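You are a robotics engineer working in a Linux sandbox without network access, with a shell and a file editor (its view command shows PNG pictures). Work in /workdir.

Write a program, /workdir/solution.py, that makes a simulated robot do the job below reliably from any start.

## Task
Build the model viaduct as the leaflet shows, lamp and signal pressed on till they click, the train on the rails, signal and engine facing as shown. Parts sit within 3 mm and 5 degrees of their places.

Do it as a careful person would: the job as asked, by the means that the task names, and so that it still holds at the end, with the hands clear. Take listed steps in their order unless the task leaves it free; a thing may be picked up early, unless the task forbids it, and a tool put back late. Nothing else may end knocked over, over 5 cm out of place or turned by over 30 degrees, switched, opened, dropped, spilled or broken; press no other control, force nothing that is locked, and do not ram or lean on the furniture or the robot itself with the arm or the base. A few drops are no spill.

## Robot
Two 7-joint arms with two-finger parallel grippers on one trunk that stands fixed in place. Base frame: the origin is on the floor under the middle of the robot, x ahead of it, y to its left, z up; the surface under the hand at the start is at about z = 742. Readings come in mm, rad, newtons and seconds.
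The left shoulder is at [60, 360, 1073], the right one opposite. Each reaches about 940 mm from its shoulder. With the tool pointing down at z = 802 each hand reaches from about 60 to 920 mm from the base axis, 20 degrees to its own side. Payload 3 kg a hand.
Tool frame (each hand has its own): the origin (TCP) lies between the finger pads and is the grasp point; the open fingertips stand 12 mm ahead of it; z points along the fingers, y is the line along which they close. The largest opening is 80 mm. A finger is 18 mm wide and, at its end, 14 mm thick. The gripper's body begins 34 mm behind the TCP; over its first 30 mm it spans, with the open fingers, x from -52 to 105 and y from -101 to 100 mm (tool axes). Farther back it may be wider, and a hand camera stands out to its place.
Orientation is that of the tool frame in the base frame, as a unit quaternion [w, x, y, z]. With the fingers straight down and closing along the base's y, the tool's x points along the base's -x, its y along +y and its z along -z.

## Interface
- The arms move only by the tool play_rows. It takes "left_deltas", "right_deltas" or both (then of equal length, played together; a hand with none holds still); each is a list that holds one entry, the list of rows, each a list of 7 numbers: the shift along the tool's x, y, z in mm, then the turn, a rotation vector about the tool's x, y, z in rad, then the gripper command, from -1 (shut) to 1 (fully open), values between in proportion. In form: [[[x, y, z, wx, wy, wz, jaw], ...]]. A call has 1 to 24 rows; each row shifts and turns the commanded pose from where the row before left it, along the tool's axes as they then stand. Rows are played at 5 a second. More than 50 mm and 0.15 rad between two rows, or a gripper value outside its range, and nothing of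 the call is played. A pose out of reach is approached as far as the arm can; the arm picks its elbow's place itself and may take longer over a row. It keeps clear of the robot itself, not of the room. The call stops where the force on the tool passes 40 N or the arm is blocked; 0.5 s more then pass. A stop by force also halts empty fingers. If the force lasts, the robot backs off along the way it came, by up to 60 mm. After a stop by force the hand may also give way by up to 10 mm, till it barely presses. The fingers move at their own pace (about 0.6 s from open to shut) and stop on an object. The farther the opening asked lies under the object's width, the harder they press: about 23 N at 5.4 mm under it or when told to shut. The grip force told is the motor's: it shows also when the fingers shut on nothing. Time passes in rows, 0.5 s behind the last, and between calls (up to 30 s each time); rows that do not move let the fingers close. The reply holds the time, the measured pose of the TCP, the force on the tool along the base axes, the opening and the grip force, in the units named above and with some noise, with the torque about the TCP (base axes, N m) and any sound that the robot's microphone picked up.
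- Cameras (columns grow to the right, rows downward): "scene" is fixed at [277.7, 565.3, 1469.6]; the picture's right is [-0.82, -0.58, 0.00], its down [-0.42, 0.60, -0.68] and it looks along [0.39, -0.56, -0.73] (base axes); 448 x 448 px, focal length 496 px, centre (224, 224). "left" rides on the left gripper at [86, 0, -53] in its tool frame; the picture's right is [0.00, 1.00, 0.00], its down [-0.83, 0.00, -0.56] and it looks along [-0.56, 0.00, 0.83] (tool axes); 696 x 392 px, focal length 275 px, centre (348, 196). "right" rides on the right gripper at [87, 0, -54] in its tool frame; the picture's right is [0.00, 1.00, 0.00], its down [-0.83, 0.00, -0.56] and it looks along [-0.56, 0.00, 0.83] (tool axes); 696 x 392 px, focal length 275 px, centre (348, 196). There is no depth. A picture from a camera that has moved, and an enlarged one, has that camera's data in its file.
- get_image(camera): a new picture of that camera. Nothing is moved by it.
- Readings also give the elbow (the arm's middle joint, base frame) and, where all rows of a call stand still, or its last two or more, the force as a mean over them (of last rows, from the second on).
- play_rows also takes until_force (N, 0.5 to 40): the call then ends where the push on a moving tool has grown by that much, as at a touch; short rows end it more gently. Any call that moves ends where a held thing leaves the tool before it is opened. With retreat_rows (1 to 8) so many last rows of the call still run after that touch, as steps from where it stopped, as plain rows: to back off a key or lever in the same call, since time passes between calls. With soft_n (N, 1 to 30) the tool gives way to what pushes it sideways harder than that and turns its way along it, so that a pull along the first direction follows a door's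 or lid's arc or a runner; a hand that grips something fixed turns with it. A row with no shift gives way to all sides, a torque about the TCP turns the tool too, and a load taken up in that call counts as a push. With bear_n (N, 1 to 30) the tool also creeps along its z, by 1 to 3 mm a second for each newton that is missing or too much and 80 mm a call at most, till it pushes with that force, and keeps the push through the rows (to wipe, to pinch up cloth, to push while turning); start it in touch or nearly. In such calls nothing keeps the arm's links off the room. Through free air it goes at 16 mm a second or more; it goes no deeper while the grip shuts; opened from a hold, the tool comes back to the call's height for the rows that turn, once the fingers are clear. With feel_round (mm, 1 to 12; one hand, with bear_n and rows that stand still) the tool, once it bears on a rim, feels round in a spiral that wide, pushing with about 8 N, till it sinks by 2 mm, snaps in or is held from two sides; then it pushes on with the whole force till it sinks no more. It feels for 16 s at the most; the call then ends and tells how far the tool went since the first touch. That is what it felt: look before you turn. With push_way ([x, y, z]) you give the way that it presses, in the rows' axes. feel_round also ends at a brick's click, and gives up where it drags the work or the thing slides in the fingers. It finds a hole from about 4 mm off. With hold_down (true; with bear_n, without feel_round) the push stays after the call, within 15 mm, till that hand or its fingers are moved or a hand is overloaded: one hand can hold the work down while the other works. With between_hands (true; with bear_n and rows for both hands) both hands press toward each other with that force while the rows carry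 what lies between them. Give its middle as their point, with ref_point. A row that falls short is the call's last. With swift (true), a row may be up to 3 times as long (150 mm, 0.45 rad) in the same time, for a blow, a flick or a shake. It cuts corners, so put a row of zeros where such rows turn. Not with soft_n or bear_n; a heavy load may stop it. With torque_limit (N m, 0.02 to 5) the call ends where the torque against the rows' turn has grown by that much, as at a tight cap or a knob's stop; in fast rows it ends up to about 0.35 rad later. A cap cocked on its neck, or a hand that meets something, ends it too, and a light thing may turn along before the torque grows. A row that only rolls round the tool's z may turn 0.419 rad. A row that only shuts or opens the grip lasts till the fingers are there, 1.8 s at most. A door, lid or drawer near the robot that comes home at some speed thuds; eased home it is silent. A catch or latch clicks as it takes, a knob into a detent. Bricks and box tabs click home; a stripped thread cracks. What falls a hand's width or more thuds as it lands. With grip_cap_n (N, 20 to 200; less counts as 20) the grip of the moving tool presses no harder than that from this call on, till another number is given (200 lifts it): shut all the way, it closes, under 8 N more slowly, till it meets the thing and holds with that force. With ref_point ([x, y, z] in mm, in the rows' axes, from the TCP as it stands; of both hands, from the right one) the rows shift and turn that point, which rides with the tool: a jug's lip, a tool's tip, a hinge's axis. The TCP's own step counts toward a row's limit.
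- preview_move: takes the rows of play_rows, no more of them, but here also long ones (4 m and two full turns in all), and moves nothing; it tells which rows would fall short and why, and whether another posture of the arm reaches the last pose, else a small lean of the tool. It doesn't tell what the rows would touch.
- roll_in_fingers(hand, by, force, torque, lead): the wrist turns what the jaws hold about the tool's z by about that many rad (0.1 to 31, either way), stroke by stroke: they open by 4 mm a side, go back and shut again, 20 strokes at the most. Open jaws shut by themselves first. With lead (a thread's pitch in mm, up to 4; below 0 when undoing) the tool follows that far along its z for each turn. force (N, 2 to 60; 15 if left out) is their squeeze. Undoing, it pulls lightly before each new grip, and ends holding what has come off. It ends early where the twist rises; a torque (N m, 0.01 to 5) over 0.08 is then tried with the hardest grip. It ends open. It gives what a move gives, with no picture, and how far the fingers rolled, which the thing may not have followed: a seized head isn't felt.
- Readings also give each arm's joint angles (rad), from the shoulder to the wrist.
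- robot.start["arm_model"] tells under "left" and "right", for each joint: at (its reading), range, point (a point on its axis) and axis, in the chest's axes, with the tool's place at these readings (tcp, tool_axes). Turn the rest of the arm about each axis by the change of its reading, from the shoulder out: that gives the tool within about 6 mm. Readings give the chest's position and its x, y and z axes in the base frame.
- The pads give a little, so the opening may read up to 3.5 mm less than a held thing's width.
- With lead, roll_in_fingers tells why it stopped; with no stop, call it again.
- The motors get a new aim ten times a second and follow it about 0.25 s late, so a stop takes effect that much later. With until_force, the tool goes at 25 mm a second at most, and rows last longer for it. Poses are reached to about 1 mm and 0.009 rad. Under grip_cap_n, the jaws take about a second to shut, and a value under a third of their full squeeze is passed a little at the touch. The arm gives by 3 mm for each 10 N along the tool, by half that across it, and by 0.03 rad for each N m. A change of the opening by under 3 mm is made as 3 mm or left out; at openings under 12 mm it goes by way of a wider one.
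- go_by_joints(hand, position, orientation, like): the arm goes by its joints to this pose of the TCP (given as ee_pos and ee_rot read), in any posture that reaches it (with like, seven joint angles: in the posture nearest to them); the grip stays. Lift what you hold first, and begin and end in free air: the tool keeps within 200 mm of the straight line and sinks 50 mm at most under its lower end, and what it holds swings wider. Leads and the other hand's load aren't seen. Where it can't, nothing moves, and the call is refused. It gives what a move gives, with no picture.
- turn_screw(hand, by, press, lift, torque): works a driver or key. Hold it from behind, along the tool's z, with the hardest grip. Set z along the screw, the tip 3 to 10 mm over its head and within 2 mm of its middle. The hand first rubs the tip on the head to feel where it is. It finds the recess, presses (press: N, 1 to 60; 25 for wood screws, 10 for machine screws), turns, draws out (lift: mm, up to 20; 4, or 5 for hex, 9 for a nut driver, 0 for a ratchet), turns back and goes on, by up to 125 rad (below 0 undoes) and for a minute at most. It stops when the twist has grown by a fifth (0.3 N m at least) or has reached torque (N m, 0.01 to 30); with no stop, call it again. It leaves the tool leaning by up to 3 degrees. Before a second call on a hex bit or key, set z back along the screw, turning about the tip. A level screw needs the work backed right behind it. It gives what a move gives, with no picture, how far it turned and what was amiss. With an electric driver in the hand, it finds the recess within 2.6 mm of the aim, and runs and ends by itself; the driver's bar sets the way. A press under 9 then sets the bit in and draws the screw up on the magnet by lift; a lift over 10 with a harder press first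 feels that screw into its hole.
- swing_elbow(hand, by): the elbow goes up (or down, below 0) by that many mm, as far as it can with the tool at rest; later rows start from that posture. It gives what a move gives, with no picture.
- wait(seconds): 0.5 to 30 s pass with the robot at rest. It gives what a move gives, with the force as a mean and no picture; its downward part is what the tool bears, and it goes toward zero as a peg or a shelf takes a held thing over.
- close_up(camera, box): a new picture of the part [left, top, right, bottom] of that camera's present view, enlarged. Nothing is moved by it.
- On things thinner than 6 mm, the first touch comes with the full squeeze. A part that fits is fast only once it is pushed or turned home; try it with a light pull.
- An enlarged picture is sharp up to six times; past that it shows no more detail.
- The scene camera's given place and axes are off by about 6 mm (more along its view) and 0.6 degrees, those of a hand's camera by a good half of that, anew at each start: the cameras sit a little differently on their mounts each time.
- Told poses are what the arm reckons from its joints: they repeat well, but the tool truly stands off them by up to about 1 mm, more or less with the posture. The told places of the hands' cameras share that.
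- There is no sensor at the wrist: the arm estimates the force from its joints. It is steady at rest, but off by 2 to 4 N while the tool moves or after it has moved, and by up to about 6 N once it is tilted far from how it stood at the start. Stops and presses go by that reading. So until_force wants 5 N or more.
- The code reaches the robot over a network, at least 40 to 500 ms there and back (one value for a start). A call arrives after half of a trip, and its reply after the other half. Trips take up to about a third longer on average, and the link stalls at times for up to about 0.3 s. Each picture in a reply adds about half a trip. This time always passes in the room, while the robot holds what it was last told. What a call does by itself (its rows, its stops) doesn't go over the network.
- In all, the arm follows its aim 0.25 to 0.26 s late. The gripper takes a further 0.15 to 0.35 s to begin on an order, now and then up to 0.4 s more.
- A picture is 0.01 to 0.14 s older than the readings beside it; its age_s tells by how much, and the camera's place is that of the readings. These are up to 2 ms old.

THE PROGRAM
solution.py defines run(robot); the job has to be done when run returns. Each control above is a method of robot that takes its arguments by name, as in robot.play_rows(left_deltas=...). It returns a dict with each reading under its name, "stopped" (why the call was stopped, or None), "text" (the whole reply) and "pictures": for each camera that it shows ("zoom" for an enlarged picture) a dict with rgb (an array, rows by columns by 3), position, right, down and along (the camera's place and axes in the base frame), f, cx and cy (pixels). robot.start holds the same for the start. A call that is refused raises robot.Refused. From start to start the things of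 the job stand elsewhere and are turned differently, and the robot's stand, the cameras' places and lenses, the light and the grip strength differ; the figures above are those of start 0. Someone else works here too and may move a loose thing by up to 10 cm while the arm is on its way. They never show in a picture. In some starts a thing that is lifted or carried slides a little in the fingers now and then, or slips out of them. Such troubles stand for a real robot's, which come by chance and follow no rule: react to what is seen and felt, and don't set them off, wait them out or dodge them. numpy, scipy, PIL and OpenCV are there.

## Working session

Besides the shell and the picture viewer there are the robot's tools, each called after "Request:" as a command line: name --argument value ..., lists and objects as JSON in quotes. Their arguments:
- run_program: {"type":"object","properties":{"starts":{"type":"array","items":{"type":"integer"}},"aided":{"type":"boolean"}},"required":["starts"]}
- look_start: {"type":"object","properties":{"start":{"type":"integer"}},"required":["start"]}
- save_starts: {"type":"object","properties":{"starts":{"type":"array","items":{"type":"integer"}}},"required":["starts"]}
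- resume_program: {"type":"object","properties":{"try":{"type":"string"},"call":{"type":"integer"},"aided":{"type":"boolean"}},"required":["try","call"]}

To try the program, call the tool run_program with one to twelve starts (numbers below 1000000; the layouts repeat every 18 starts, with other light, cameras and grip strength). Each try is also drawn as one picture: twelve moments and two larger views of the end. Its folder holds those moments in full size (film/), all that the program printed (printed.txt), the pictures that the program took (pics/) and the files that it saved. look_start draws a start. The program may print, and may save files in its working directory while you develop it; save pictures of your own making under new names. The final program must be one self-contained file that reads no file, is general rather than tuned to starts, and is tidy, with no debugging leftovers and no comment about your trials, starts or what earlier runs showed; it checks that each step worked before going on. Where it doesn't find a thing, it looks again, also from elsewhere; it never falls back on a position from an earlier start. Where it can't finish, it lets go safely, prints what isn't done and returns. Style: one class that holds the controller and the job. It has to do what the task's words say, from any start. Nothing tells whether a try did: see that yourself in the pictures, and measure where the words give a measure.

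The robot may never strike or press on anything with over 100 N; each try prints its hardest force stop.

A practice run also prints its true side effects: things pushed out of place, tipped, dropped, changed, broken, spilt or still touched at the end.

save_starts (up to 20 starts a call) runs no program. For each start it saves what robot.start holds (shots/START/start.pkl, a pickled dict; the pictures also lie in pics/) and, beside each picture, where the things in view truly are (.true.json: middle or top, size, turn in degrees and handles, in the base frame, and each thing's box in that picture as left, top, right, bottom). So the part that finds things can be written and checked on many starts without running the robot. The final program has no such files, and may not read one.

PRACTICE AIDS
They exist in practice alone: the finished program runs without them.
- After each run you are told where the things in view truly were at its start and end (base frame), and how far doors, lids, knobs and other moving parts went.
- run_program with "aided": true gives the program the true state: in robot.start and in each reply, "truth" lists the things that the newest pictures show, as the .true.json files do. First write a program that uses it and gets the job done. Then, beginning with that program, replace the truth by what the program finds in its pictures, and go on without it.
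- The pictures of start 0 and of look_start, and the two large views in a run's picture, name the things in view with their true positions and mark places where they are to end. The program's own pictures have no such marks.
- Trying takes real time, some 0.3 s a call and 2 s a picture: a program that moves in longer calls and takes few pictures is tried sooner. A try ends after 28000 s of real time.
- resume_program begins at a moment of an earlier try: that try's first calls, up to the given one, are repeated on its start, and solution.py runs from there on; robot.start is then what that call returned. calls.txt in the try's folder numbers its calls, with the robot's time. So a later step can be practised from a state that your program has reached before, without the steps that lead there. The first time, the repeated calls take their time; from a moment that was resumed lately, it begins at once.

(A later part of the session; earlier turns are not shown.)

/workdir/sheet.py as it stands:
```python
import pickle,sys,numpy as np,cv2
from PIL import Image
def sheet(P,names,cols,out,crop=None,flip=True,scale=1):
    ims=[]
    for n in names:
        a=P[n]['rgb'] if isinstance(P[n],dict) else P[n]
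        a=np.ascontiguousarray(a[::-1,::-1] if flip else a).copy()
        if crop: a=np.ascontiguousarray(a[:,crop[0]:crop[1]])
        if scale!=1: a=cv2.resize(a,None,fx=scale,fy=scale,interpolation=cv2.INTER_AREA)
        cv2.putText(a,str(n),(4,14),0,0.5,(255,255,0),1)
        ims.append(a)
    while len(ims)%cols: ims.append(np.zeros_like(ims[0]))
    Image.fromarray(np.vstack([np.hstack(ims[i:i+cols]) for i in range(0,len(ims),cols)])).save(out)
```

```bash
cd /workdir; grep -n -A14 "^def sits_at" src/*.py; sed -n 244,274p src/35_find.py; sed -n 39,172p src/30_fit.py; cat lg.sh chk.sh
```

```text
src/10_solids.py:187:def sits_at(kind, frame, goal):
src/10_solids.py-188-    """Whether a part sits at a pose, or at one that looks the same; a long part's ends are hard to see."""
src/10_solids.py-189-    if kind.name == 'lamp':
src/10_solids.py-190-        goal = upright_like(goal, frame)
src/10_solids.py-191-    miss = apply(inverse(goal) @ frame, kind.centre) - kind.centre
src/10_solids.py-192-    near = np.linalg.norm(miss * (0.4 if kind.radius > 70 else 1, 1, 1)) < 2.7
src/10_solids.py-193-    return near and min(angle_between(frame, goal @ twin) for twin in kind.symmetry) < 4.5
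src/10_solids.py-194-
src/10_solids.py-195-
src/10_solids.py-196-def nearest_twin(kind, goal, frame):
src/10_solids.py-197-    """Of the poses in which a part looks as it does at the goal, the one nearest to a given pose."""
src/10_solids.py-198-    return min((goal @ twin for twin in kind.symmetry), key=partial(angle_between, frame))
def settle(views, kind, frame, others, reach=4.0, loose=1.0):
    """Fits a thing that rests on a top to the pictures; gives its pose and how sure that is, 0 to 1.

    'loose' scales how far its height and lean may give, though it can't be sunk in the table.
    In being sure, each picture is allowed a small error of its own.
    """
    start = slide_to_edges(views, kind, frame, others, level_moves(kind, reach), reach)
    lean = loose * (1.5 if kind.radius < 70 else 0.6)
    stiffness = stiffness_of((reach, reach, 0.7 * loose), (lean, lean, 1.25 * reach))
    frame, support, _ = snap_to_edges(views, kind, start, others, stiffness, spreads=(1.5, 0.8, 0.4))
    possible = np.exp(-(min(0, height_over_table(kind, frame) + 3.5) / 4) ** 2)
    if len(views) < 2:
        return frame, possible * sureness_of(support, *colour_match(views, kind, frame, others))
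    verdicts, leeway = [], stiffness_of((1, 1, 0.5), (0.5, 0.5, 1))
    for view in views:
        own, support, _ = snap_to_edges([view], kind, frame, others, leeway, spreads=(0.8, 0.4))
        verdicts.append((support, *colour_match([view], kind, own, others)))
    supports, colours, showing = np.array(verdicts).T
    return frame, possible * np.average(sureness_of(supports, colours, showing.max()), weights=showing ** 2 + 1e-6)


def settle_lengthwise(views, kind, frame, others, loose=1.0):
    """As settle, but a long part, whose ends tell little, is tried at several places along its length."""
    frame, sureness = settle(views, kind, frame, others, loose=loose)
    shifts = (-24, -16, -8, 8, 16, 24) if kind.radius > 70 and sureness > 0.15 else ()
    tries = [settle(views, kind, frame @ pose(shift * X), others, loose=loose) for shift in shifts]
    best = max(tries, key=lambda item: item[1], default=(frame, sureness))
    return best if best[1] > sureness + 0.1 else (frame, sureness)


def best_views(views, point, count=3):
def trace_edges(view, form, frame, others, reach, width):
    """Looks across each visible edge piece, 'reach' mm to both sides, for colour steps 'width' mm wide.

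    Gives per piece its step strength at evenly spaced offsets, and how a move of the shape shifts it.
    """
    edges = form.edges
    points = apply(frame, edges.points)
    half = edges.half @ frame[:3, :3].T
    ray = unit(points - view.camera[:3, 3])
    facing = np.einsum('nkj,nj->nk', edges.normals, ray @ frame[:3, :3]) < 0
    weight = np.where(facing.all(1), edges.crisp, facing.any(1))
    across = np.cross(half, ray)
    weight = weight * np.minimum(np.linalg.norm(across, axis=1), 2.0)
    pixels, depth = project(view, points)
    keep = np.flatnonzero((weight > 0.1) & in_picture(view, pixels, 4) & (depth > 20))
    keep = keep[unblocked(view, points[keep], [*((member, frame @ place) for member, place in form.members), *others])]
    if len(keep) == 0:
        return None
    points, half, across, pixels = points[keep], half[keep], unit(across[keep]), pixels[keep]
    pixel_size = np.median(depth[keep]) / view.f
    step = max(0.7 * pixel_size, width / 3)
    wide = max(2, round(width / step))
    count = max(4, round(reach / step))
    offsets = np.arange(-count - wide, count + wide + 1) * step
    along = (project(view, points + half)[0] - pixels)[:, None, None]
    sideways = (project(view, points + across)[0] - pixels)[:, None, None]
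    grid = pixels[:, None, None] + offsets[:, None, None] * sideways + np.linspace(-1, 1, 7)[:, None] * along
    profile = log_light(lookup(view.image, grid)).mean(2)
    kernel = np.sin(np.linspace(-np.pi, np.pi, 2 * wide + 3))[1:-1]
    change = ndimage.correlate1d(profile, kernel / kernel.clip(0).sum(), axis=1)[:, wide:-wide]
    brighter = change.mean(2, keepdims=True)
    strength = np.sqrt(brighter[..., 0] ** 2 + 3 * ((change - brighter) ** 2).sum(2))
    lever = points - apply(frame, form.centre)
    return SimpleNamespace(strength=strength, offsets=offsets[wide:-wide], step=step, weight=weight[keep],
                           jacobian=np.hstack([across, np.cross(lever, across)]), index=keep, pixels=pixels)


def trace_all(views, form, frame, others, reach, width):
    traces = [trace_edges(view, form, frame, others, reach, width) for view in views]
    return [trace for trace in traces if trace is not None]


def nearest_steps(trace, expected, spread):
    """Per edge piece the offset of the best colour step near the expected one, and how far to trust it."""
    s = trace.strength
    peak = (s[:, 1:-1] >= s[:, :-2]) & (s[:, 1:-1] > s[:, 2:])
    bend = np.minimum(s[:, :-2] - 2 * s[:, 1:-1] + s[:, 2:], -1e-6)
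    where = trace.offsets[1:-1] + trace.step * (0.5 * (s[:, :-2] - s[:, 2:]) / bend).clip(-0.5, 0.5)
    clear = s[:, 1:-1] ** 2 / (s[:, 1:-1] ** 2 + 0.07 ** 2)
    nearness = 1 / (1 + ((where - expected[:, None]) / spread) ** 2) ** 2
    best = (peak * clear * nearness * s[:, 1:-1] ** 0.3).argmax(1)
    rows = np.arange(len(s))
    return where[rows, best], (peak * clear * nearness)[rows, best]


def slide_to_edges(views, form, frame, others, moves, reach):
    """Tries all combinations of the moves (twists at their largest) and keeps the one that suits the edges best."""
    traces = trace_all(views, form, frame, others, 1.6 * reach, max(0.6, reach / 5))
    if not traces:
        return frame
    twists = np.array(list(product(np.linspace(-1, 1, 15), repeat=len(moves)))) @ moves
    score = 0
    for trace in traces:
        clear = trace.strength / (trace.strength + 0.12)
        clear -= clear.mean(1, keepdims=True)
        column = np.rint((twists @ trace.jacobian.T - trace.offsets[0]) / trace.step).astype(int)
        score = score + clear[np.arange(len(clear)), column.clip(0, clear.shape[1] - 1)] @ trace.weight
    return twisted(frame, twists[np.argmax(score)], apply(frame, form.centre))


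def share_found(form, traces, found):
    """The share of the edges that were found; those of each direction count, so that a few long lines won't do."""
    weight = np.concatenate([trace.weight for trace in traces])
    direction = np.abs(form.edges.half[np.concatenate([trace.index for trace in traces])]).argmax(1)
    amount = np.bincount(direction, weight)
    share = (np.bincount(direction, weight * found) + 2 * np.average(found, weights=weight)) / (amount + 2)
    return np.exp(np.average(np.log(share + 0.01), weights=amount ** 0.35))


def snap_to_edges(views, form, frame, others, stiffness, prior=None, spreads=(1.0, 0.5, 0.25)):
    """Least squares fit of the pose to the edges; 'stiffness' (6 x 6) ties it to the prior pose.

    Gives the pose, the share of the edges that were found, and the information matrix of the fit.
    """
    prior = frame if prior is None else prior
    support, information = 0.0, np.zeros((6, 6))
    for spread in spreads:
        traces = trace_all(views, form, frame, others, 3 * spread, 0.6 * spread)
        if not traces:
            break
        centre = apply(frame, form.centre)
        drift = np.r_[centre - apply(prior, form.centre), rotation_between(prior, frame)]
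        twist = np.zeros(6)
        for _ in range(5):
            information, pull, found = np.zeros((6, 6)), np.zeros(6), []
            for trace in traces:
                noise = max(spread, 1.2 * trace.step)
                where, trust = nearest_steps(trace, trace.jacobian @ twist, noise)
                weighted = trace.jacobian.T * (trust * trace.weight) / (4 * noise ** 2)
                information += weighted @ trace.jacobian
                pull += weighted @ where
                found.append(np.minimum(1, 2.5 * trust))
            twist = np.linalg.solve(information + stiffness, pull - stiffness @ drift)
        frame = twisted(frame, twist, centre)
        support = share_found(form, traces, np.concatenate(found))
    return frame, support, information


def stiffness_of(shifts, degrees, axes=np.eye(3)):
    """Inverse covariance of a pose known to within the given shifts and turns along the given axes."""
    both = np.kron(np.eye(2), axes)
    return both @ np.diag(np.r_[shifts, np.radians(degrees)] ** -2.0) @ both.T


def sureness_of(support, colour, showing=1.0):
    """How sure a fit is, 0 to 1, from the share of its edges that were found, its colours, and how much of it shows."""
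    return support ** 2 * colour ** 0.5 * min(1.0, 0.4 + showing)


def fit_in_hand(view, kind, frame, others, reach):
    """Fits a part that may have slid or swung between the pads by 'reach' mm; gives its pose and how sure that is."""
    axes = view.tool[:3, :3]
    if reach:
        swing = min(reach / kind.radius, 0.3) * axes[:, 1]
        lever = apply(frame, kind.centre) - view.tool[:3, 3]
        moves = np.array([np.r_[reach * axes[:, 0], 0, 0, 0], np.r_[reach * axes[:, 2], 0, 0, 0],
                          np.r_[np.cross(swing, lever), swing]])
        frame = slide_to_edges([view], kind, frame, others, moves, reach)
    stiffness = stiffness_of((3, 1, 3) if reach else (1.5, 1, 0.4), (1, 4, 1), axes)
    if kind.name in POSTS:
        spin = np.r_[0, 0, 0, frame[:3, 2]]
        stiffness = np.linalg.inv(np.linalg.inv(stiffness) + np.radians(3) ** 2 * np.outer(spin, spin))
    frame, support, _ = snap_to_edges([view], kind, frame, others, stiffness)
    return frame, sureness_of(support, *colour_match([view], kind, frame, others))
#!/bin/bash
# lg.sh run [from-call] [to-call]
awk -v a=${2:-0} -v b=${3:-99999} '{ if (match($0,/ c[0-9]+\]/)) c=substr($0,RSTART+2,RLENGTH-3)+0; if (c>=a && c<=b) print }' /workdir/runs/$1/log.txt | grep -v '^    ' | sed -E "s/\{'until_force': ([0-9.]+)\}/UF\1/; s/stopped in row ([0-9]+) \((left|right) hand\)/STOP\1/; s/: the force on the tool changed.*as[a-z ]*//; s/^\[[0-9]+s /[/; s/ +/ /g" | cut -c1-${W:-200}
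#!/bin/bash
for r in runs/$1_*; do b=$(basename $r); echo -n "$b: "; W=200 ./lg.sh $b | awk '/PLAN/{k=$3} /landed/{if (k!=o) printf "| %s ", substr(k,1,3); o=k; printf "%.1f ", $3} /pressed/{printf "(%s) ", $3}'; echo; W=150 ./lg.sh $b | grep -E 'MISHAP|leant|Error|passed|closely'; done
```

```bash
cd /workdir; grep -n "parapet\|MISHAP" runs/038_start80/printed.txt | cut -c1-190 | tail -70
```

```text
(no output)
```

```bash
cd /workdir; W=190 ./lg.sh 038_start80 330 700 | grep -v "^\[c[0-9]*\] play\|UF" | cut -c1-190 | head -220
```

```text
[c331] load v87 parapet 0.48 <709.9,-73.4,863.1 yaw91.1 tilt1.4> d [-0. -1.7 1.2] [-1.4 -0.2 -0.2]
[c331] site v87 asm 0.92 <688.8,-71.2,742.0 yaw-88.8 tilt0.3> d [0.1 0. 0. ] [ 0. -0.1 -0. ]
[c331] miss [0.2 2.8 2.7]
[c333] load v88 parapet 0.43 <710.2,-72.1,861.8 yaw91.1 tilt1.3> d [-0.1 -0. 0.1] [-0.8 -0.3 -0. ]
[c333] site v88 asm 0.93 <688.7,-71.3,742.1 yaw-88.8 tilt0.2> d [0.1 0.1 0.1] [ 0. -0.1 -0. ]
[c333] miss [0.5 1.4 2. ]
[c336] landed 2.93
[c340] landed 2.83
[c344] landed 2.93
[c348] landed 2.84
[c352] landed 2.83
[c356] landed 2.74
[c360] landed 2.73
[c364] landed 2.84
[c368] landed 2.63
[c372] landed 2.62
[c376] landed 2.73
[c380] landed 2.83
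[c384] landed 2.83
[c388] landed 2.83
[c392] landed 2.52
[c396] landed 2.84
[c400] landed 5.94
[c403] load v89 parapet 0.42 <710.3,-72.3,861.3 yaw91.4 tilt0.5> d [ 0.1 -0.7 -0.2] [-0.1 -0. 0.4]
[c403] site v89 asm 0.79 <689.2,-69.8,741.1 yaw-88.6 tilt0.4> d [ 0.2 0.6 -0.3] [ 0.4 -0.1 0.2]
[c403] miss [0.1 2.3 1. ]
[c406] landed 3.19
[c410] landed 3.19
[c414] landed 3.29
[c418] landed 3.59
[c422] landed 3.29
[c426] landed 3.29
[c430] landed 3.19
[c434] landed 3.50
[c438] landed 3.39
[c442] landed 3.18
[c446] landed 3.19
[c450] landed 4.09
[c454] landed 5.90
[c457] load v90 parapet 0.47 <710.5,-71.4,860.9 yaw91.3 tilt0.4> d [-0. -0. -0.] [ 0.1 -0. 0.2]
[c457] site v90 asm 0.82 <688.7,-70.0,741.2 yaw-88.7 tilt0.3> d [0.1 0.4 0.1] [ 0.2 -0.1 -0. ]
[c457] miss [0.3 1.4 1.1]
[c460] landed 2.82
[c464] landed 2.73
[c468] landed 2.92
[c472] landed 2.92
[c476] landed 2.92
[c480] landed 2.92
[c484] landed 2.63
[c488] landed 2.82
[c492] landed 6.03
[c496] landed 2.72
[c500] landed 2.72
[c504] landed 2.92
[c508] landed 3.02
[c512] landed 2.62
[c516] landed 3.22
[c520] landed 2.92
[c524] landed 3.21
[c525] MISHAP the parapet does not go in
[c531] state 278
[c533] straighten right None
[c539] site v92 asm 0.93 <688.7,-71.3,741.5 yaw-88.4 tilt0.3> d [-0.1 -0. 0.1] [-0. -0.2 -0. ]
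[c539] review signal 0.72 <406.7,-17.1,748.5 yaw131.3 tilt95.9>
[c539] review parapet 0.80 <693.3,-306.1,741.8 yaw67.8 tilt1.1>
[c539] found parapet 0.94 <406.4,-283.6,739.9 yaw29.5 tilt0.6>
[c539] state 278
[c539] PLAN parapet right cost 6.29 w 8.20 lean 15 15 from <693.3,-306.1,741.8 yaw67.8 tilt1.1> to slot
[c541] loose v94 parapet 0.98 <693.5,-305.1,741.2 yaw67.9 tilt1.2> d [ 0.2 1. -0.6] [ 0.3 -0.1 0.2]
[c548] load v95 parapet 0.76 <657.1,-122.6,877.8 yaw91.4 tilt1.7> d [ 0.4 0.4 -1.3] [1.8 0.1 0.2]
[c548] site v95 asm 0.88 <688.7,-71.0,741.7 yaw-88.7 tilt0.8> d [ 0.3 -0.1 -0.1] [-0.1 -0.2 -0.2]
[c551] load v96 parapet 0.74 <709.2,-71.7,861.0 yaw91.1 tilt1.2> d [-0.1 -0.1 -0.1] [-0.1 0. 0. ]
[c551] site v96 asm 0.91 <688.8,-71.4,741.7 yaw-88.8 tilt0.8> d [0.2 0.2 0.1] [ 0.1 -0.2 -0.1]
[c551] miss [0.6 1. 1.1]
[c554] landed -0.52
[c558] landed -0.23
[c562] landed -0.72
[c566] landed -3.31
[c569] built v97 parapet 0.92 <709.8,-68.8,849.8 yaw91.9 tilt1.0> d [ 1.1 1.8 -1.2] [ 0.7 -0. 0.7]
[c569] state 278
[c569] PLAN parapet left cost 6.28 w 8.20 lean 15 15 from <406.4,-283.6,739.9 yaw29.5 tilt0.6> to slot
[c573] straighten right None
[c575] loose v98 parapet 0.73 <407.7,-283.6,739.2 yaw29.5 tilt0.6> d [ 1.3 -0. -0.7] [ 0.1 -0.1 -0. ]
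[c575] better 0.73 <407.7,-283.6,739.2 yaw29.5 tilt0.6>
[c582] load v99 parapet 0.92 <609.4,-22.2,878.8 yaw-88.5 tilt0.9> d [-0.4 -0.1 -0. ] [ 0.7 -0. -0.1]
[c582] site v99 asm 0.80 <688.8,-71.3,742.5 yaw-88.6 tilt0.6> d [-0. 0.4 -0.1] [-0.1 -0. -0.1]
[c585] load v100 parapet 0.94 <667.7,-69.4,862.3 yaw-88.4 tilt0.7> d [ 0.1 1.1 -0.4] [ 0.5 -0.1 0. ]
[c585] site v100 asm 0.69 <688.3,-71.4,742.1 yaw-88.3 tilt0.1> d [-0.1 -0.1 -0.3] [ 0.2 0.2 -0. ]
[c585] miss [0.8 2.5 1. ]
[c587] load v101 parapet 0.96 <667.5,-71.2,862.7 yaw-88.4 tilt0.4> d [0. 0.1 0. ] [-0.2 -0.2 -0. ]
[c587] site v101 asm 0.68 <688.6,-71.3,741.8 yaw-88.2 tilt0.1> d [ 0.1 0.1 -0.3] [0.1 0.1 0. ]
[c587] miss [0.6 0.9 1.2]
[c590] landed 2.10
[c594] landed 2.19
[c598] landed 2.00
[c602] landed 2.10
[c606] landed 2.10
[c610] landed 1.80
[c614] landed 2.09
[c618] landed 1.90
[c622] landed 4.40
[c626] landed 4.30
[c629] load v102 parapet 0.92 <667.8,-71.6,861.7 yaw-88.0 tilt0.8> d [0.1 0.1 0.1] [ 0.7 -0.1 0.1]
[c629] site v102 asm 0.67 <689.1,-71.1,741.2 yaw-88.1 tilt0.1> d [ 0.2 0.2 -0.3] [ 0.2 -0.1 0.1]
[c629] miss [0.2 0.4 1.5]
[c632] landed 1.52
[c636] landed 1.62
[c640] landed 1.12
[c644] landed 1.53
[c648] landed 1.22
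[c652] landed 1.42
[c656] landed 1.62
[c660] landed 1.33
[c664] landed 3.53
[c668] landed 3.43
[c672] landed 3.63
[c676] landed 1.63
[c679] built v103 parapet 0.81 <666.0,-70.2,849.8 yaw-88.5 tilt0.6> d [-1.8 1.8 -0.4] [ 0.5 0.1 -0.4]
[c679] state 283
[c679] PLAN lamp right cost 21.79 w 4.60 lean 31 63 from <771.7,-382.4,749.9 yaw103.0 tilt94.0> to <479.0,-90.0,740.0 yaw-120.0 tilt0.0>
[c683] loose v104 lamp 0.94 <771.2,-382.5,750.1 yaw103.1 tilt94.1> d [-0.3 -0.1 0.2] [ 0.1 -0. 0.5]
[c690] load v105 lamp 0.78 <480.9,-89.6,766.2 yaw-119.8 tilt0.4> d [1. 0.4 0.6] [-0.3 0. 0.2]
[c694] state 298
[c694] PLAN lamp left cost 1.58 w 4.60 lean 15 15 from <479.8,-89.3,740.0 yaw-119.9 tilt0.2> to slot
[c697] straighten right None
[c699] loose v106 lamp 0.82 <479.4,-90.5,739.8 yaw-116.1 tilt0.1> d [-0.4 -1.2 -0.2] [0. 0.1 3.8]
```

```bash
cd /workdir; ls runs/038_start80 | head -30; cat runs/038_start80/printed.txt | head; cat d58.py; cat d48.py; cat dev.py | head -80
```

```text
calls.txt
film
film.png
log.txt
pics
printed.txt
rec.pkl
solution.py
from dev import *
R=load_rec(sys.argv[1]); kit=make_kit(); ims={}
for n in map(int,sys.argv[2:]):
    v=rec_view(R,n); img=v.rgb.copy()
    for r in R:
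        if r.get('n')==n and r['what'] in('load','built','loose'): img=overlay(v,kit[r['name']],r['frame'],img=img)
    ims[str(n)]=img
sheet(ims,list(ims),2,'v/fit.png')
from dev import *
R=load_rec(sys.argv[1]); ims={str(n):rec_view(R,int(n)).rgb for n in sys.argv[2:]}
sheet(ims,list(ims),2,'v/fit.png')
import pickle,sys,json,time,glob,os
for f in sorted(glob.glob('/workdir/'+os.environ.get('SRC','src')+'/*.py')): exec(compile(open(f).read(),f,'exec'))
from PIL import Image
from sheet import sheet
np.set_printoptions(legacy='1.25',suppress=True,precision=2,linewidth=170)
def mkview(p,fix=np.eye(4)):
    R=np.array([p['right'],p['down'],p['along']]).T; U,_,V=np.linalg.svd(R)
    return SimpleNamespace(camera=pose(p['position'],U@V)@fix,f=p['f'],centre=np.array([p['cx'],p['cy']])-.5,rgb=p['rgb'],
        image=p["rgb"],blockers=[])
def overlay(v,form,T,others=(),img=None,col=(0,255,255)):
    img=v.rgb.copy() if img is None else img
    t=trace_edges(v,form,T,list(others),1,0.3)
    if t is None: return img
    P=apply(T,form.edges.points[t.index]);H=form.edges.half[t.index]@T[:3,:3].T*0.6
    for a,b in zip(project(v,P-H)[0],project(v,P+H)[0]):
        cv2.line(img,tuple(np.rint(a*16).astype(int)),tuple(np.rint(b*16).astype(int)),col,1,cv2.LINE_AA,4)
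    return img
NAMES={'scenic river base':'base','tall brick abutment':'abutment','brick pier':'pier','long brick parapet':'parapet','brick arch':'arch','viaduct deck':'deck','railway track':'track','model steam engine':'engine','model coal wagon':'wagon','model lineside hut':'hut','model lamp post':'lamp','model railway signal':'signal'}
def things_of(tr): return tr['things'] if isinstance(tr,dict) else tr
MOUNT=pose((86,0,-53),np.array([[0,1,0],[-.8273,0,-.5617],[-.5617,0,.8273]]).T)
def realview(p,M=np.eye(4),gap=80):
    cam=told_camera(p); v=make_view(p,cam@M,cam@inverse(MOUNT),gap); v.rgb=p['rgb']; return v
def note(*a,**k): pass
note_state=note_play=note_view=note_fit=note_world=note_plan=note
def load_rec(run):
    R=pickle.load(open(glob.glob(f'/workdir/runs/{run}/rec.pkl')[0],'rb')); return R
def rec_view(R,n):
    r=[r for r in R if r['what']=='view' and r['n']==n][0]; rgb=cv2.imdecode(r['jpg'],1)
    v=make_view(dict(rgb=rgb,f=r['f'],cx=r['cx'],cy=r['cy']),r['camera'],r['tool'],r['gap']); v.rgb=rgb; v.truth=r['truth']; return v
def yawof(T): return np.degrees(np.arctan2(T[1,0],T[0,0]))
def restored(run, call=99999):
    R=load_rec(run); r=[r for r in R if r['what']=='state' and r['call']<=call][-1]; st=pickle.loads(r['blob']); start=st.pop('start')
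    for p in start['pictures'].values(): p['rgb']=np.zeros(p['rgb'],np.uint8)
    B=ViaductBuilder(SimpleNamespace(start=start,Refused=KeyError)); B.base.frame=st.pop('base')
    for p,(frame,slot,seen,early,*more) in zip(B.parts,st.pop('parts')):
        p.frame,p.last_seen,p.early_moves=frame,seen,early; p.pressed=bool(more and more[0])
        if slot is not None: p.slot=B.slots[slot]; p.slot.part=p
    vars(B).update(st); B.call=r['call']; return B
def fs(x): return f'<{x[0,3]:.1f},{x[1,3]:.1f},{x[2,3]:.1f} yaw{yawof(x):.1f} tilt{np.degrees(np.arccos(np.clip(x[2,2],-1,1))):.1f}>'
def why(B,part,n=5,maxlean=70):
    kind=part.kind; gs=grasps_of(kind,part.frame); out=[]
    clouds={'fix':B.fixtures,'own':apply(part.frame,kind.skin)}
    for i,(k,T) in enumerate(B.things([part])):
        if np.linalg.norm(T[:3,3]-part.frame[:3,3])<300: clouds[k.name+str(i)]=apply(T,k.skin)
    for g in gs:
        t=part.frame@g.frame; lean=np.degrees(np.arccos(-t[2,2]))
        if lean>maxlean or abs(t[2,1])>.2: continue
        room=[solve_arm(a,[t])[1][0] for a in B.arms.values()]
        res={n:hand_gaps(t,g.opening,c) for n,c in clouds.items()}
        out.append((min(min(r[0],r[1]-2.7) for r in res.values()),f"w{g.width} lean{lean:.0f} yaw{yawof(t):.0f} room{np.array(room)} low{height_over_table(fingers(g.opening),t):.1f} "+str({n:np.array(r) for n,r in res.items() if r[0]<.5 or r[1]<3})))
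    print(kind.name,fs(part.frame),len(gs),B.mat)
    for o in sorted(out,key=lambda o:-o[0])[:n]: print('   ',o[1])
def topview(B,name='v/top.png',extra=()):
    s=1.3; img=np.full((int(760*s),int(1000*s),3),235,np.uint8)
    px=lambda P:np.rint(np.c_[(500-P[:,1])*s,(1050-P[:,0])*s]).astype(np.int32)
    n,r,f,l=B.mat; cv2.fillConvexPoly(img,px(np.array([[n,r],[f,r],[f,l],[n,l]])),(170,170,170))
    for p in px(B.fixtures[::3]): cv2.circle(img,tuple(p),1,(0,0,255),-1)
    for k,T in [*B.things(),*extra]:
        for so in k.solids: cv2.polylines(img,[cv2.convexHull(px(apply(T,so.points)))],True,(0,0,0),1)
        cv2.putText(img,getattr(k,'name','')[:4],tuple(px(T[None,:3,3])[0]+8),0,.4,(200,0,0),1)
    Image.fromarray(img).save(name)
RUNOF={**{s:f'015_start{s}' for s in (2,3,4,5)},**{s:f'017_start{s}' for s in (0,1,7,8,10,13)},**{s:f'018_start{s}' for s in (6,9,11,12,14,15,16,17)}}
def surveyed(s):
    R=load_rec(RUNOF[s]); return restored(RUNOF[s],[r for r in R if r['what']=='state'][0]['call'])
def world(s):
    B=surveyed(s); *fr,B.fixtures,B.mat=pickle.load(open(f'/workdir/v/world{s}.pkl','rb'))
    for p,f in zip(B.parts,fr): p.frame=f
    return B
```

```bash
cd /workdir; export OMP_NUM_THREADS=1 OPENBLAS_NUM_THREADS=1; python d58.py 038_start80 88 90 101 102 103 97
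```

```text
(no output)
```

View /workdir/v/fit.png

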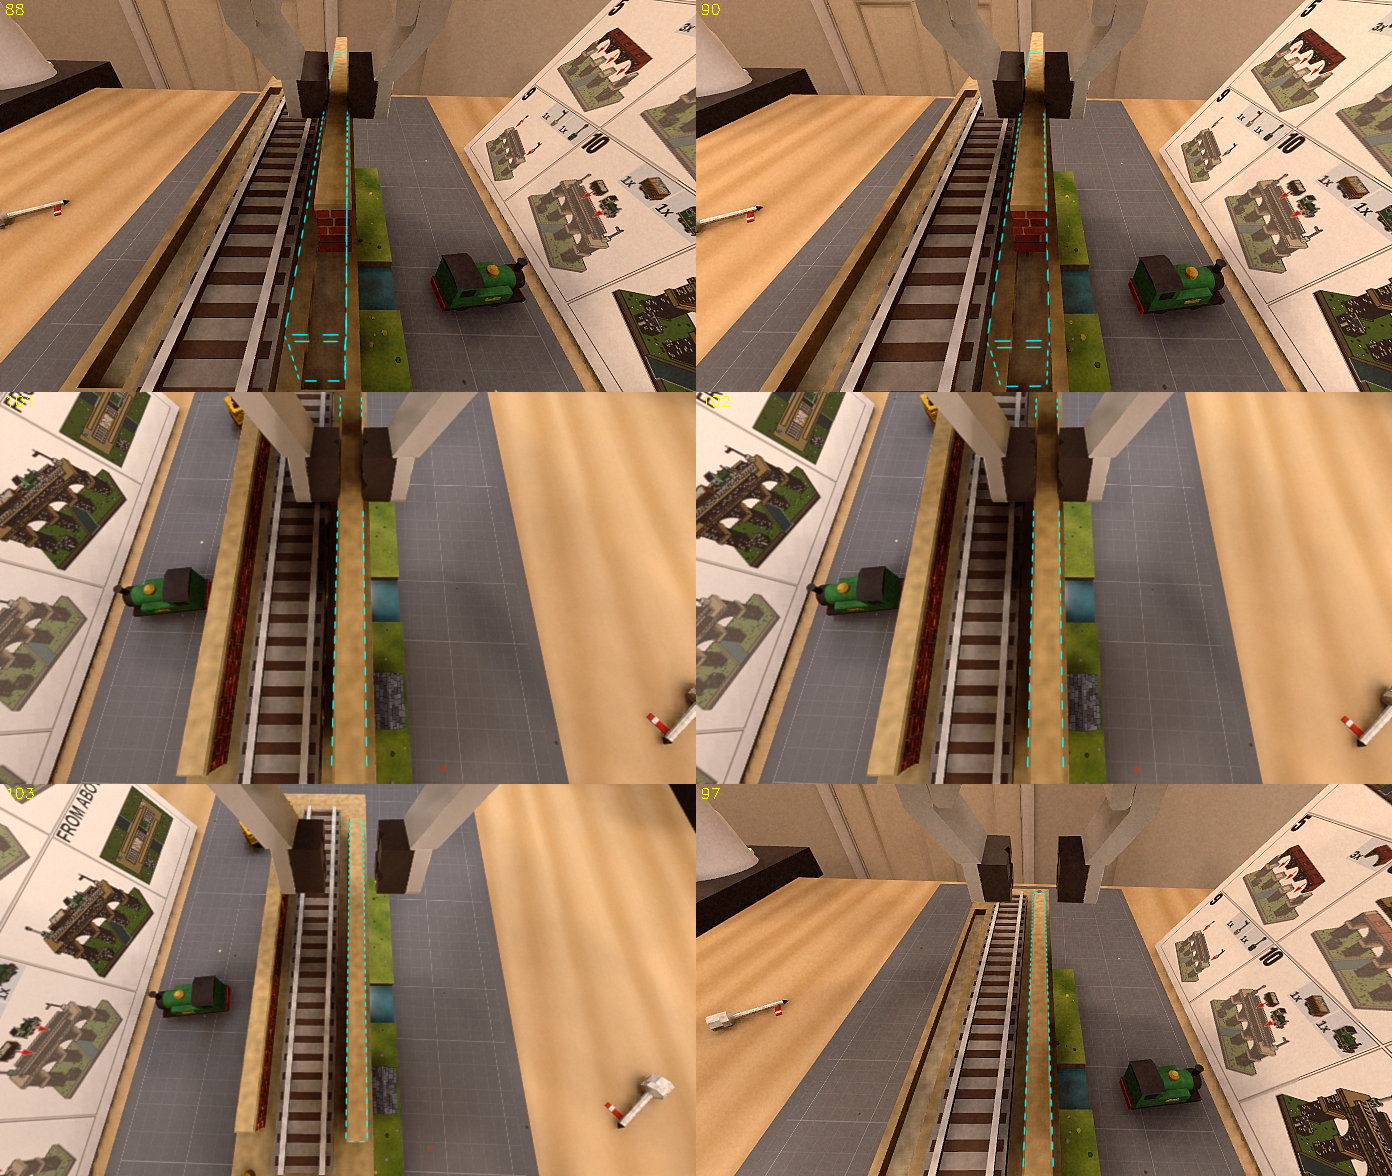

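```bash
cd /workdir; export OMP_NUM_THREADS=1 OPENBLAS_NUM_THREADS=1; W=190 ./lg.sh 038_start80 300 331 | grep -v "^\[c[0-9]*\] play\|UF" | cut -c1-190; python d58.py 038_start80 85 86 98 99 100 103
```

```text
[c302] load v82 track 0.80 <687.6,-72.1,863.0 yaw91.2 tilt0.5> d [ 0. -0. -0.] [-0. -0.3 -0. ]
[c302] site v82 asm 0.86 <688.7,-71.1,741.8 yaw-88.6 tilt0.5> d [0.1 0.2 0.1] [ 0.1 -0.2 0. ]
[c302] miss [0.3 1. 0.7]
[c305] landed 0.31
[c309] landed 2.41
[c313] landed 0.61
[c316] built v83 track 0.83 <688.0,-71.2,851.1 yaw91.2 tilt0.2> d [ 0.4 -0.1 -0.6] [-0.1 0.7 -0.2]
[c316] state 278
[c316] PLAN parapet right cost 6.24 w 8.20 lean 14 15 from <853.5,-357.5,741.7 yaw1.8 tilt1.2> to slot
[c319] loose v84 parapet 0.92 <827.0,-358.5,740.7 yaw1.8 tilt0.7> d [-26.6 -1. -1. ] [-0. -0.7 -0. ]
[c319] PLAN parapet right cost 6.27 w 8.20 lean 15 15 from <827.0,-358.5,740.7 yaw1.8 tilt0.7> to slot
[c321] loose v85 parapet 0.79 <827.8,-358.3,740.7 yaw1.7 tilt0.6> d [0.8 0.2 0. ] [ 0. -0.1 -0.1]
[c328] load v86 parapet 0.31 <656.1,-123.0,879.2 yaw91.3 tilt0.6> d [ 0. -0.2 -0.1] [ 0.1 -0. -0. ]
[c328] site v86 asm 0.93 <688.8,-71.3,742.0 yaw-88.8 tilt0.3> d [-0. 0. 0.1] [0. 0. 0.]
[c331] load v87 parapet 0.48 <709.9,-73.4,863.1 yaw91.1 tilt1.4> d [-0. -1.7 1.2] [-1.4 -0.2 -0.2]
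[c331] site v87 asm 0.92 <688.8,-71.2,742.0 yaw-88.8 tilt0.3> d [0.1 0. 0. ] [ 0. -0.1 -0. ]
[c331] miss [0.2 2.8 2.7]
```

View /workdir/v/fit.png

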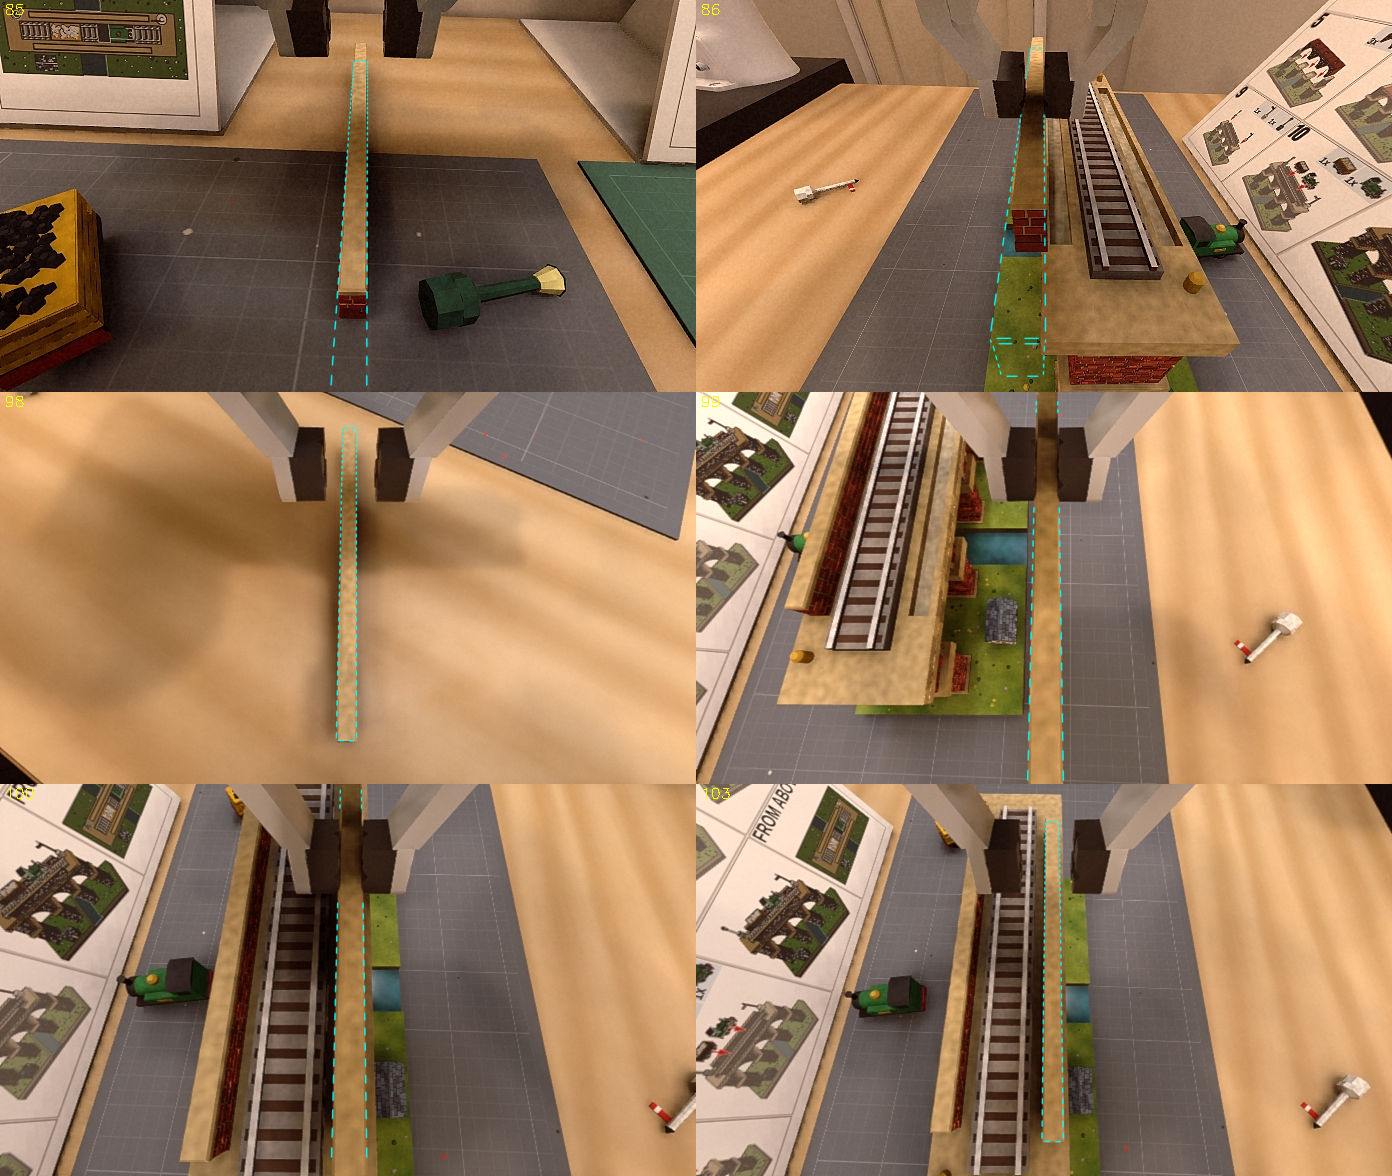

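```bash
cd /workdir; export OMP_NUM_THREADS=1 OPENBLAS_NUM_THREADS=1; W=190 ./lg.sh 038_start80 586 612 | cut -c1-190; python d58.py 038_start80 84 85; cat debug.py
```

```text
[c586] play l 2 UF10 t=1217 [667.5 -75.9 888.1] err [0.1 0.5 0.1] 0.39 F [-0.5, -0.4, -0.4] gap 7.60 el 1166 
[c587] load v101 parapet 0.96 <667.5,-71.2,862.7 yaw-88.4 tilt0.4> d [0. 0.1 0. ] [-0.2 -0.2 -0. ]
[c587] site v101 asm 0.68 <688.6,-71.3,741.8 yaw-88.2 tilt0.1> d [ 0.1 0.1 -0.3] [0.1 0.1 0. ]
[c587] miss [0.6 0.9 1.2]
[c588] play l 1 UF10 t=1220 [667.1 -77. 885.9] err [-0.2 0.3 0.3] 0.25 F [-0.5, -0.6, -0.9] gap 7.60 el 1161 
[c589] play l 13 UF7 t=1222 [667.5 -77.4 878.3] err [ 0.2 -0.1 0. ] 0.17 F [0.3, -0.7, -0.2] gap 7.30 el 1159 STOP11
[c590] play l 8 UF7 t=1224 [667.6 -77.4 878.2] err [ 0.3 -0.1 0. ] 0.17 F [0.3, -0.9, -0.2] gap 7.30 el 1159 STOP6
[c590] landed 2.10
[c591] play l 1 t=1225 [667.4 -77.5 886.7] err [ 0.1 -0.2 -0.4] 0.17 F [-0.2, -0.6, -1.4] gap 7.30 el 1162 
[c592] play l 1 UF10 t=1226 [667.3 -79.8 886. ] err [-0.1 -0.1 0.4] 0.32 F [0.4, -0.4, -1.1] gap 7.30 el 1160 
[c593] play l 13 UF7 t=1229 [667.3 -79.5 878.3] err [-0.1 0.2 0. ] 0.28 F [-0.2, -1.5, 0.5] gap 7.30 el 1156 STOP11
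[c594] play l 8 UF7 t=1231 [667.5 -79.7 878.3] err [0.1 0. 0. ] 0.32 F [-0.1, -1.2, 0.4] gap 7.30 el 1156 STOP6
[c594] landed 2.19
[c595] play l 1 t=1232 [666.9 -79.5 887.1] err [-0.5 0.2 -0. ] 0.32 F [0.4, -0.5, -1.0] gap 7.30 el 1161 
[c596] play l 1 UF10 t=1233 [667.5 -76.6 885.8] err [0.2 0.7 0.2] 0.17 F [0.5, -0.7, -0.4] gap 7.30 el 1163 
[c597] play l 13 UF7 t=1236 [667.4 -76.7 878.1] err [0.1 0.6 0. ] 0.17 F [-0.1, -0.7, 0.6] gap 7.30 el 1159 STOP10
[c598] play l 7 UF7 t=1238 [667.4 -76.8 878.1] err [0.1 0.5 0. ] 0.17 F [0.1, -0.7, 0.7] gap 7.30 el 1159 STOP5
[c598] landed 2.00
[c599] play l 1 t=1238 [667.2 -76.8 886.7] err [-0.1 0.5 -0.4] 0.17 F [-0.3, -0.4, -1.2] gap 7.30 el 1164 
[c600] play l 1 UF10 t=1240 [667.7 -75. 885.6] err [ 0.5 -0.1 0. ] 0.17 F [-0.7, -0.6, -0.7] gap 7.30 el 1164 
[c601] play l 13 UF7 t=1243 [667.6 -75.3 878.2] err [ 0.4 -0.4 0. ] 0.36 F [-0.9, -0.4, 1.0] gap 7.30 el 1161 STOP12
[c602] play l 8 UF7 t=1245 [667.7 -75.5 878.2] err [ 0.5 -0.6 0. ] 0.36 F [-0.7, 0.1, 1.3] gap 7.30 el 1162 STOP6
[c602] landed 2.10
[c603] play l 1 t=1246 [667.1 -75.4 886.3] err [-0.1 -0.5 -0.8] 0.18 F [0.1, -1.5, -2.0] gap 7.30 el 1164 
[c604] play l 1 UF10 t=1246 [667.5 -78.2 885.1] err [ 0.2 0.3 -0.5] 0.29 F [0.2, -1.2, -1.8] gap 7.30 el 1162 
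[c605] play l 13 UF7 t=1249 [667.8 -78.6 878.2] err [ 0.5 -0.1 0. ] 0.36 F [0.2, -1.2, -0.4] gap 7.30 el 1159 STOP11
[c606] play l 8 UF7 t=1251 [667.9 -78.9 878.2] err [ 0.6 -0.4 0. ] 0.30 F [0.3, -1.5, -0.9] gap 7.30 el 1158 STOP6
[c606] landed 2.10
[c607] play l 1 t=1252 [667.4 -78.4 886. ] err [ 0.1 0.1 -1.1] 0.18 F [0.0, -0.7, -1.3] gap 7.30 el 1162 
[c608] play l 1 UF10 t=1253 [666.9 -76.1 885.8] err [-0.4 0. 0.2] 0.29 F [-0.3, -1.3, -0.1] gap 7.30 el 1165 
[c609] play l 13 UF7 t=1256 [667.2 -76.6 878. ] err [-0.1 -0.5 0. ] 0.36 F [0.0, -1.5, 1.0] gap 7.30 el 1162 STOP12
[c610] play l 7 UF7 t=1258 [667.1 -76.7 877.9] err [-0.2 -0.6 0. ] 0.36 F [-0.2, -1.3, 1.2] gap 7.30 el 1162 STOP6
[c610] landed 1.80
[c611] play l 1 t=1259 [666.7 -76. 886.4] err [-0.6 0.1 -0.7] 0.18 F [-0.2, -1.7, -1.3] gap 7.30 el 1165 
[c612] play l 1 UF10 t=1260 [667.5 -81. 885.5] err [ 0.1 -0.1 -0.1] 0.24 F [0.4, -0.6, -0.3] gap 7.30 el 1159 
# ---- dev only
import pickle, time, traceback, resource
_SELF = [None]
_LOG = open('log.txt', 'w', buffering=1); _REC = []; _T0 = time.time(); _N = [0, 0]
np.set_printoptions(legacy='1.25', suppress=True, precision=1, linewidth=200)
def _f(x):
    if isinstance(x, np.ndarray) and x.shape == (4, 4):
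        return f'<{x[0,3]:.1f},{x[1,3]:.1f},{x[2,3]:.1f} yaw{np.degrees(np.arctan2(x[1,0],x[0,0])):.1f} tilt{np.degrees(np.arccos(np.clip(x[2,2],-1,1))):.1f}>'
    if isinstance(x, (float, np.floating)): return f'{x:.2f}'
    return str(x)
def note(*a): print(f'[{time.time()-_T0:.0f}s c{_N[1]}]', *map(_f, a), file=_LOG)
def note_play(self, hand, rows, options):
    r = self.reading; t = self.tool(hand); extra = [l for l in r['text'].split('\n') if l.strip() and 'joints allow' not in l and not l.startswith(('left_', 'right_', 'time', 'chest', 'truth')) and 'stops so far' not in l]
    note(' play', hand[0], len(rows), options or '', f"t={r['time']:.0f}", t[:3, 3], 'err', t[:3, 3] - self.aim[hand][:3, 3], angle_between(t, self.aim[hand]), 'F', r[hand + '_force'], 'gap', self.gap(hand), 'el', int(r[hand + '_elbow'][2]), (r['stopped'] or '')[:70], ' | '.join(l for l in extra if l not in (r['stopped'] or ''))[:300])
def note_view(self, hand, view, picture, gap):
    view.number = _N[0]; _N[0] += 1; _SELF[0] = self
    _REC.append(dict(what='view', n=view.number, call=_N[1], hand=hand, jpg=cv2.imencode('.png', picture['rgb'])[1], f=view.f, cx=picture['cx'], cy=picture['cy'], camera=view.camera, raw=np.allclose(self.mount_error[hand], np.eye(4)), tool=view.tool, gap=gap, truth=_TRUTH[0]))
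def note_fit(what, view, form, frame, sure, prior):
    name = getattr(form, 'name', 'asm'); d = apply(frame, form.centre) - apply(prior, form.centre)
    note(what, f'v{view.number}', name, float(sure), frame, 'd', d, np.degrees(rotation_between(prior, frame)))
    _REC.append(dict(what=what, n=view.number, name=name, members=[(m.name, p) for m, p in form.members], frame=frame, prior=prior, sure=sure, blockers=[(b.name, p) for b, p in view.blockers[1:]]))
def note_world(self):
    note('world', self.mat, [p.kind.name for p in self.parts if p.frame is None])
    _REC.append(dict(what='world', mat=self.mat, fixtures=self.fixtures, base=self.base.frame, parts=[(p.kind.name, p.frame) for p in self.parts]))
def note_plan(p):
    t = p.part.frame @ p.grasp.frame; e = p.end @ p.grasp.frame
    lean = lambda t: round(float(np.degrees(np.arccos(np.clip(-t[2, 2], -1, 1)))))
    note('PLAN', p.part.kind.name, p.hand, 'cost', p.cost, 'w', p.grasp.width, 'lean', lean(t), lean(e), 'from', p.part.frame, 'to', 'slot' if p.twin is not None else p.end)
def note_state(self):
    start = {k: v for k, v in self.robot.start.items() if k not in ('pictures', 'truth')}
    start['pictures'] = {c: {**p, 'rgb': p['rgb'].shape} for c, p in self.robot.start['pictures'].items()}
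    st = {k: getattr(self, k) for k in ('aim', 'opening', 'grey', 'mount', 'mount_error', 'parked', 'mat', 'fixtures')}
    st.update(start=start, base=self.base.frame, parts=[(p.frame, p.slot and p.slot.number, p.last_seen, p.early_moves, p.pressed) for p in self.parts], reading={k: v for k, v in self.reading.items() if k not in ('pictures', 'truth')})
    _REC.append(dict(what='state', call=_N[1], blob=pickle.dumps(st))); note('state', resource.getrusage(resource.RUSAGE_SELF).ru_maxrss // 1024)
def _restore(robot):
    import base64, zlib
    st = pickle.loads(zlib.decompress(base64.b64decode(_STATE[1]))); _N[1] = _STATE[0]
    robot.start = st.pop('start')
    for p in robot.start['pictures'].values(): p['rgb'] = np.zeros(p['rgb'], np.uint8)
    self = ViaductBuilder(robot); self.base.frame = st.pop('base')
    for p, (frame, slot, seen, early, *more) in zip(self.parts, st.pop('parts')):
        p.frame, p.last_seen, p.early_moves = frame, seen, early; p.pressed = bool(more and more[0])
        if slot is not None: p.slot = self.slots[slot]; p.slot.part = p
    vars(self).update(st); self.survey = lambda: None
    self.run()
_STATE = None
_TRUTH = [None]
class _Robot:
    def __init__(s, r): s._r = r; s.start = r.start; s.Refused = r.Refused
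    def __getattr__(s, name):
        def call(**k):
            _N[1] += 1; out = getattr(s._r, name)(**k); _TRUTH[0] = out.get('truth'); return out
        return call
_run = run
def run(robot):
    try: (_restore if _STATE else _run)(_Robot(robot))
    except Exception:
        note(traceback.format_exc()); print('CRASH', traceback.format_exc()[-300:])
    finally:
        for r in _REC:
            if r.get('raw'): r['camera'] = r['camera'] @ _SELF[0].mount_error[r['hand']]
        note('rss', resource.getrusage(resource.RUSAGE_SELF).ru_maxrss // 1024, 'cpu', time.process_time())
        pickle.dump(_REC, open('rec.pkl', 'wb'))
```

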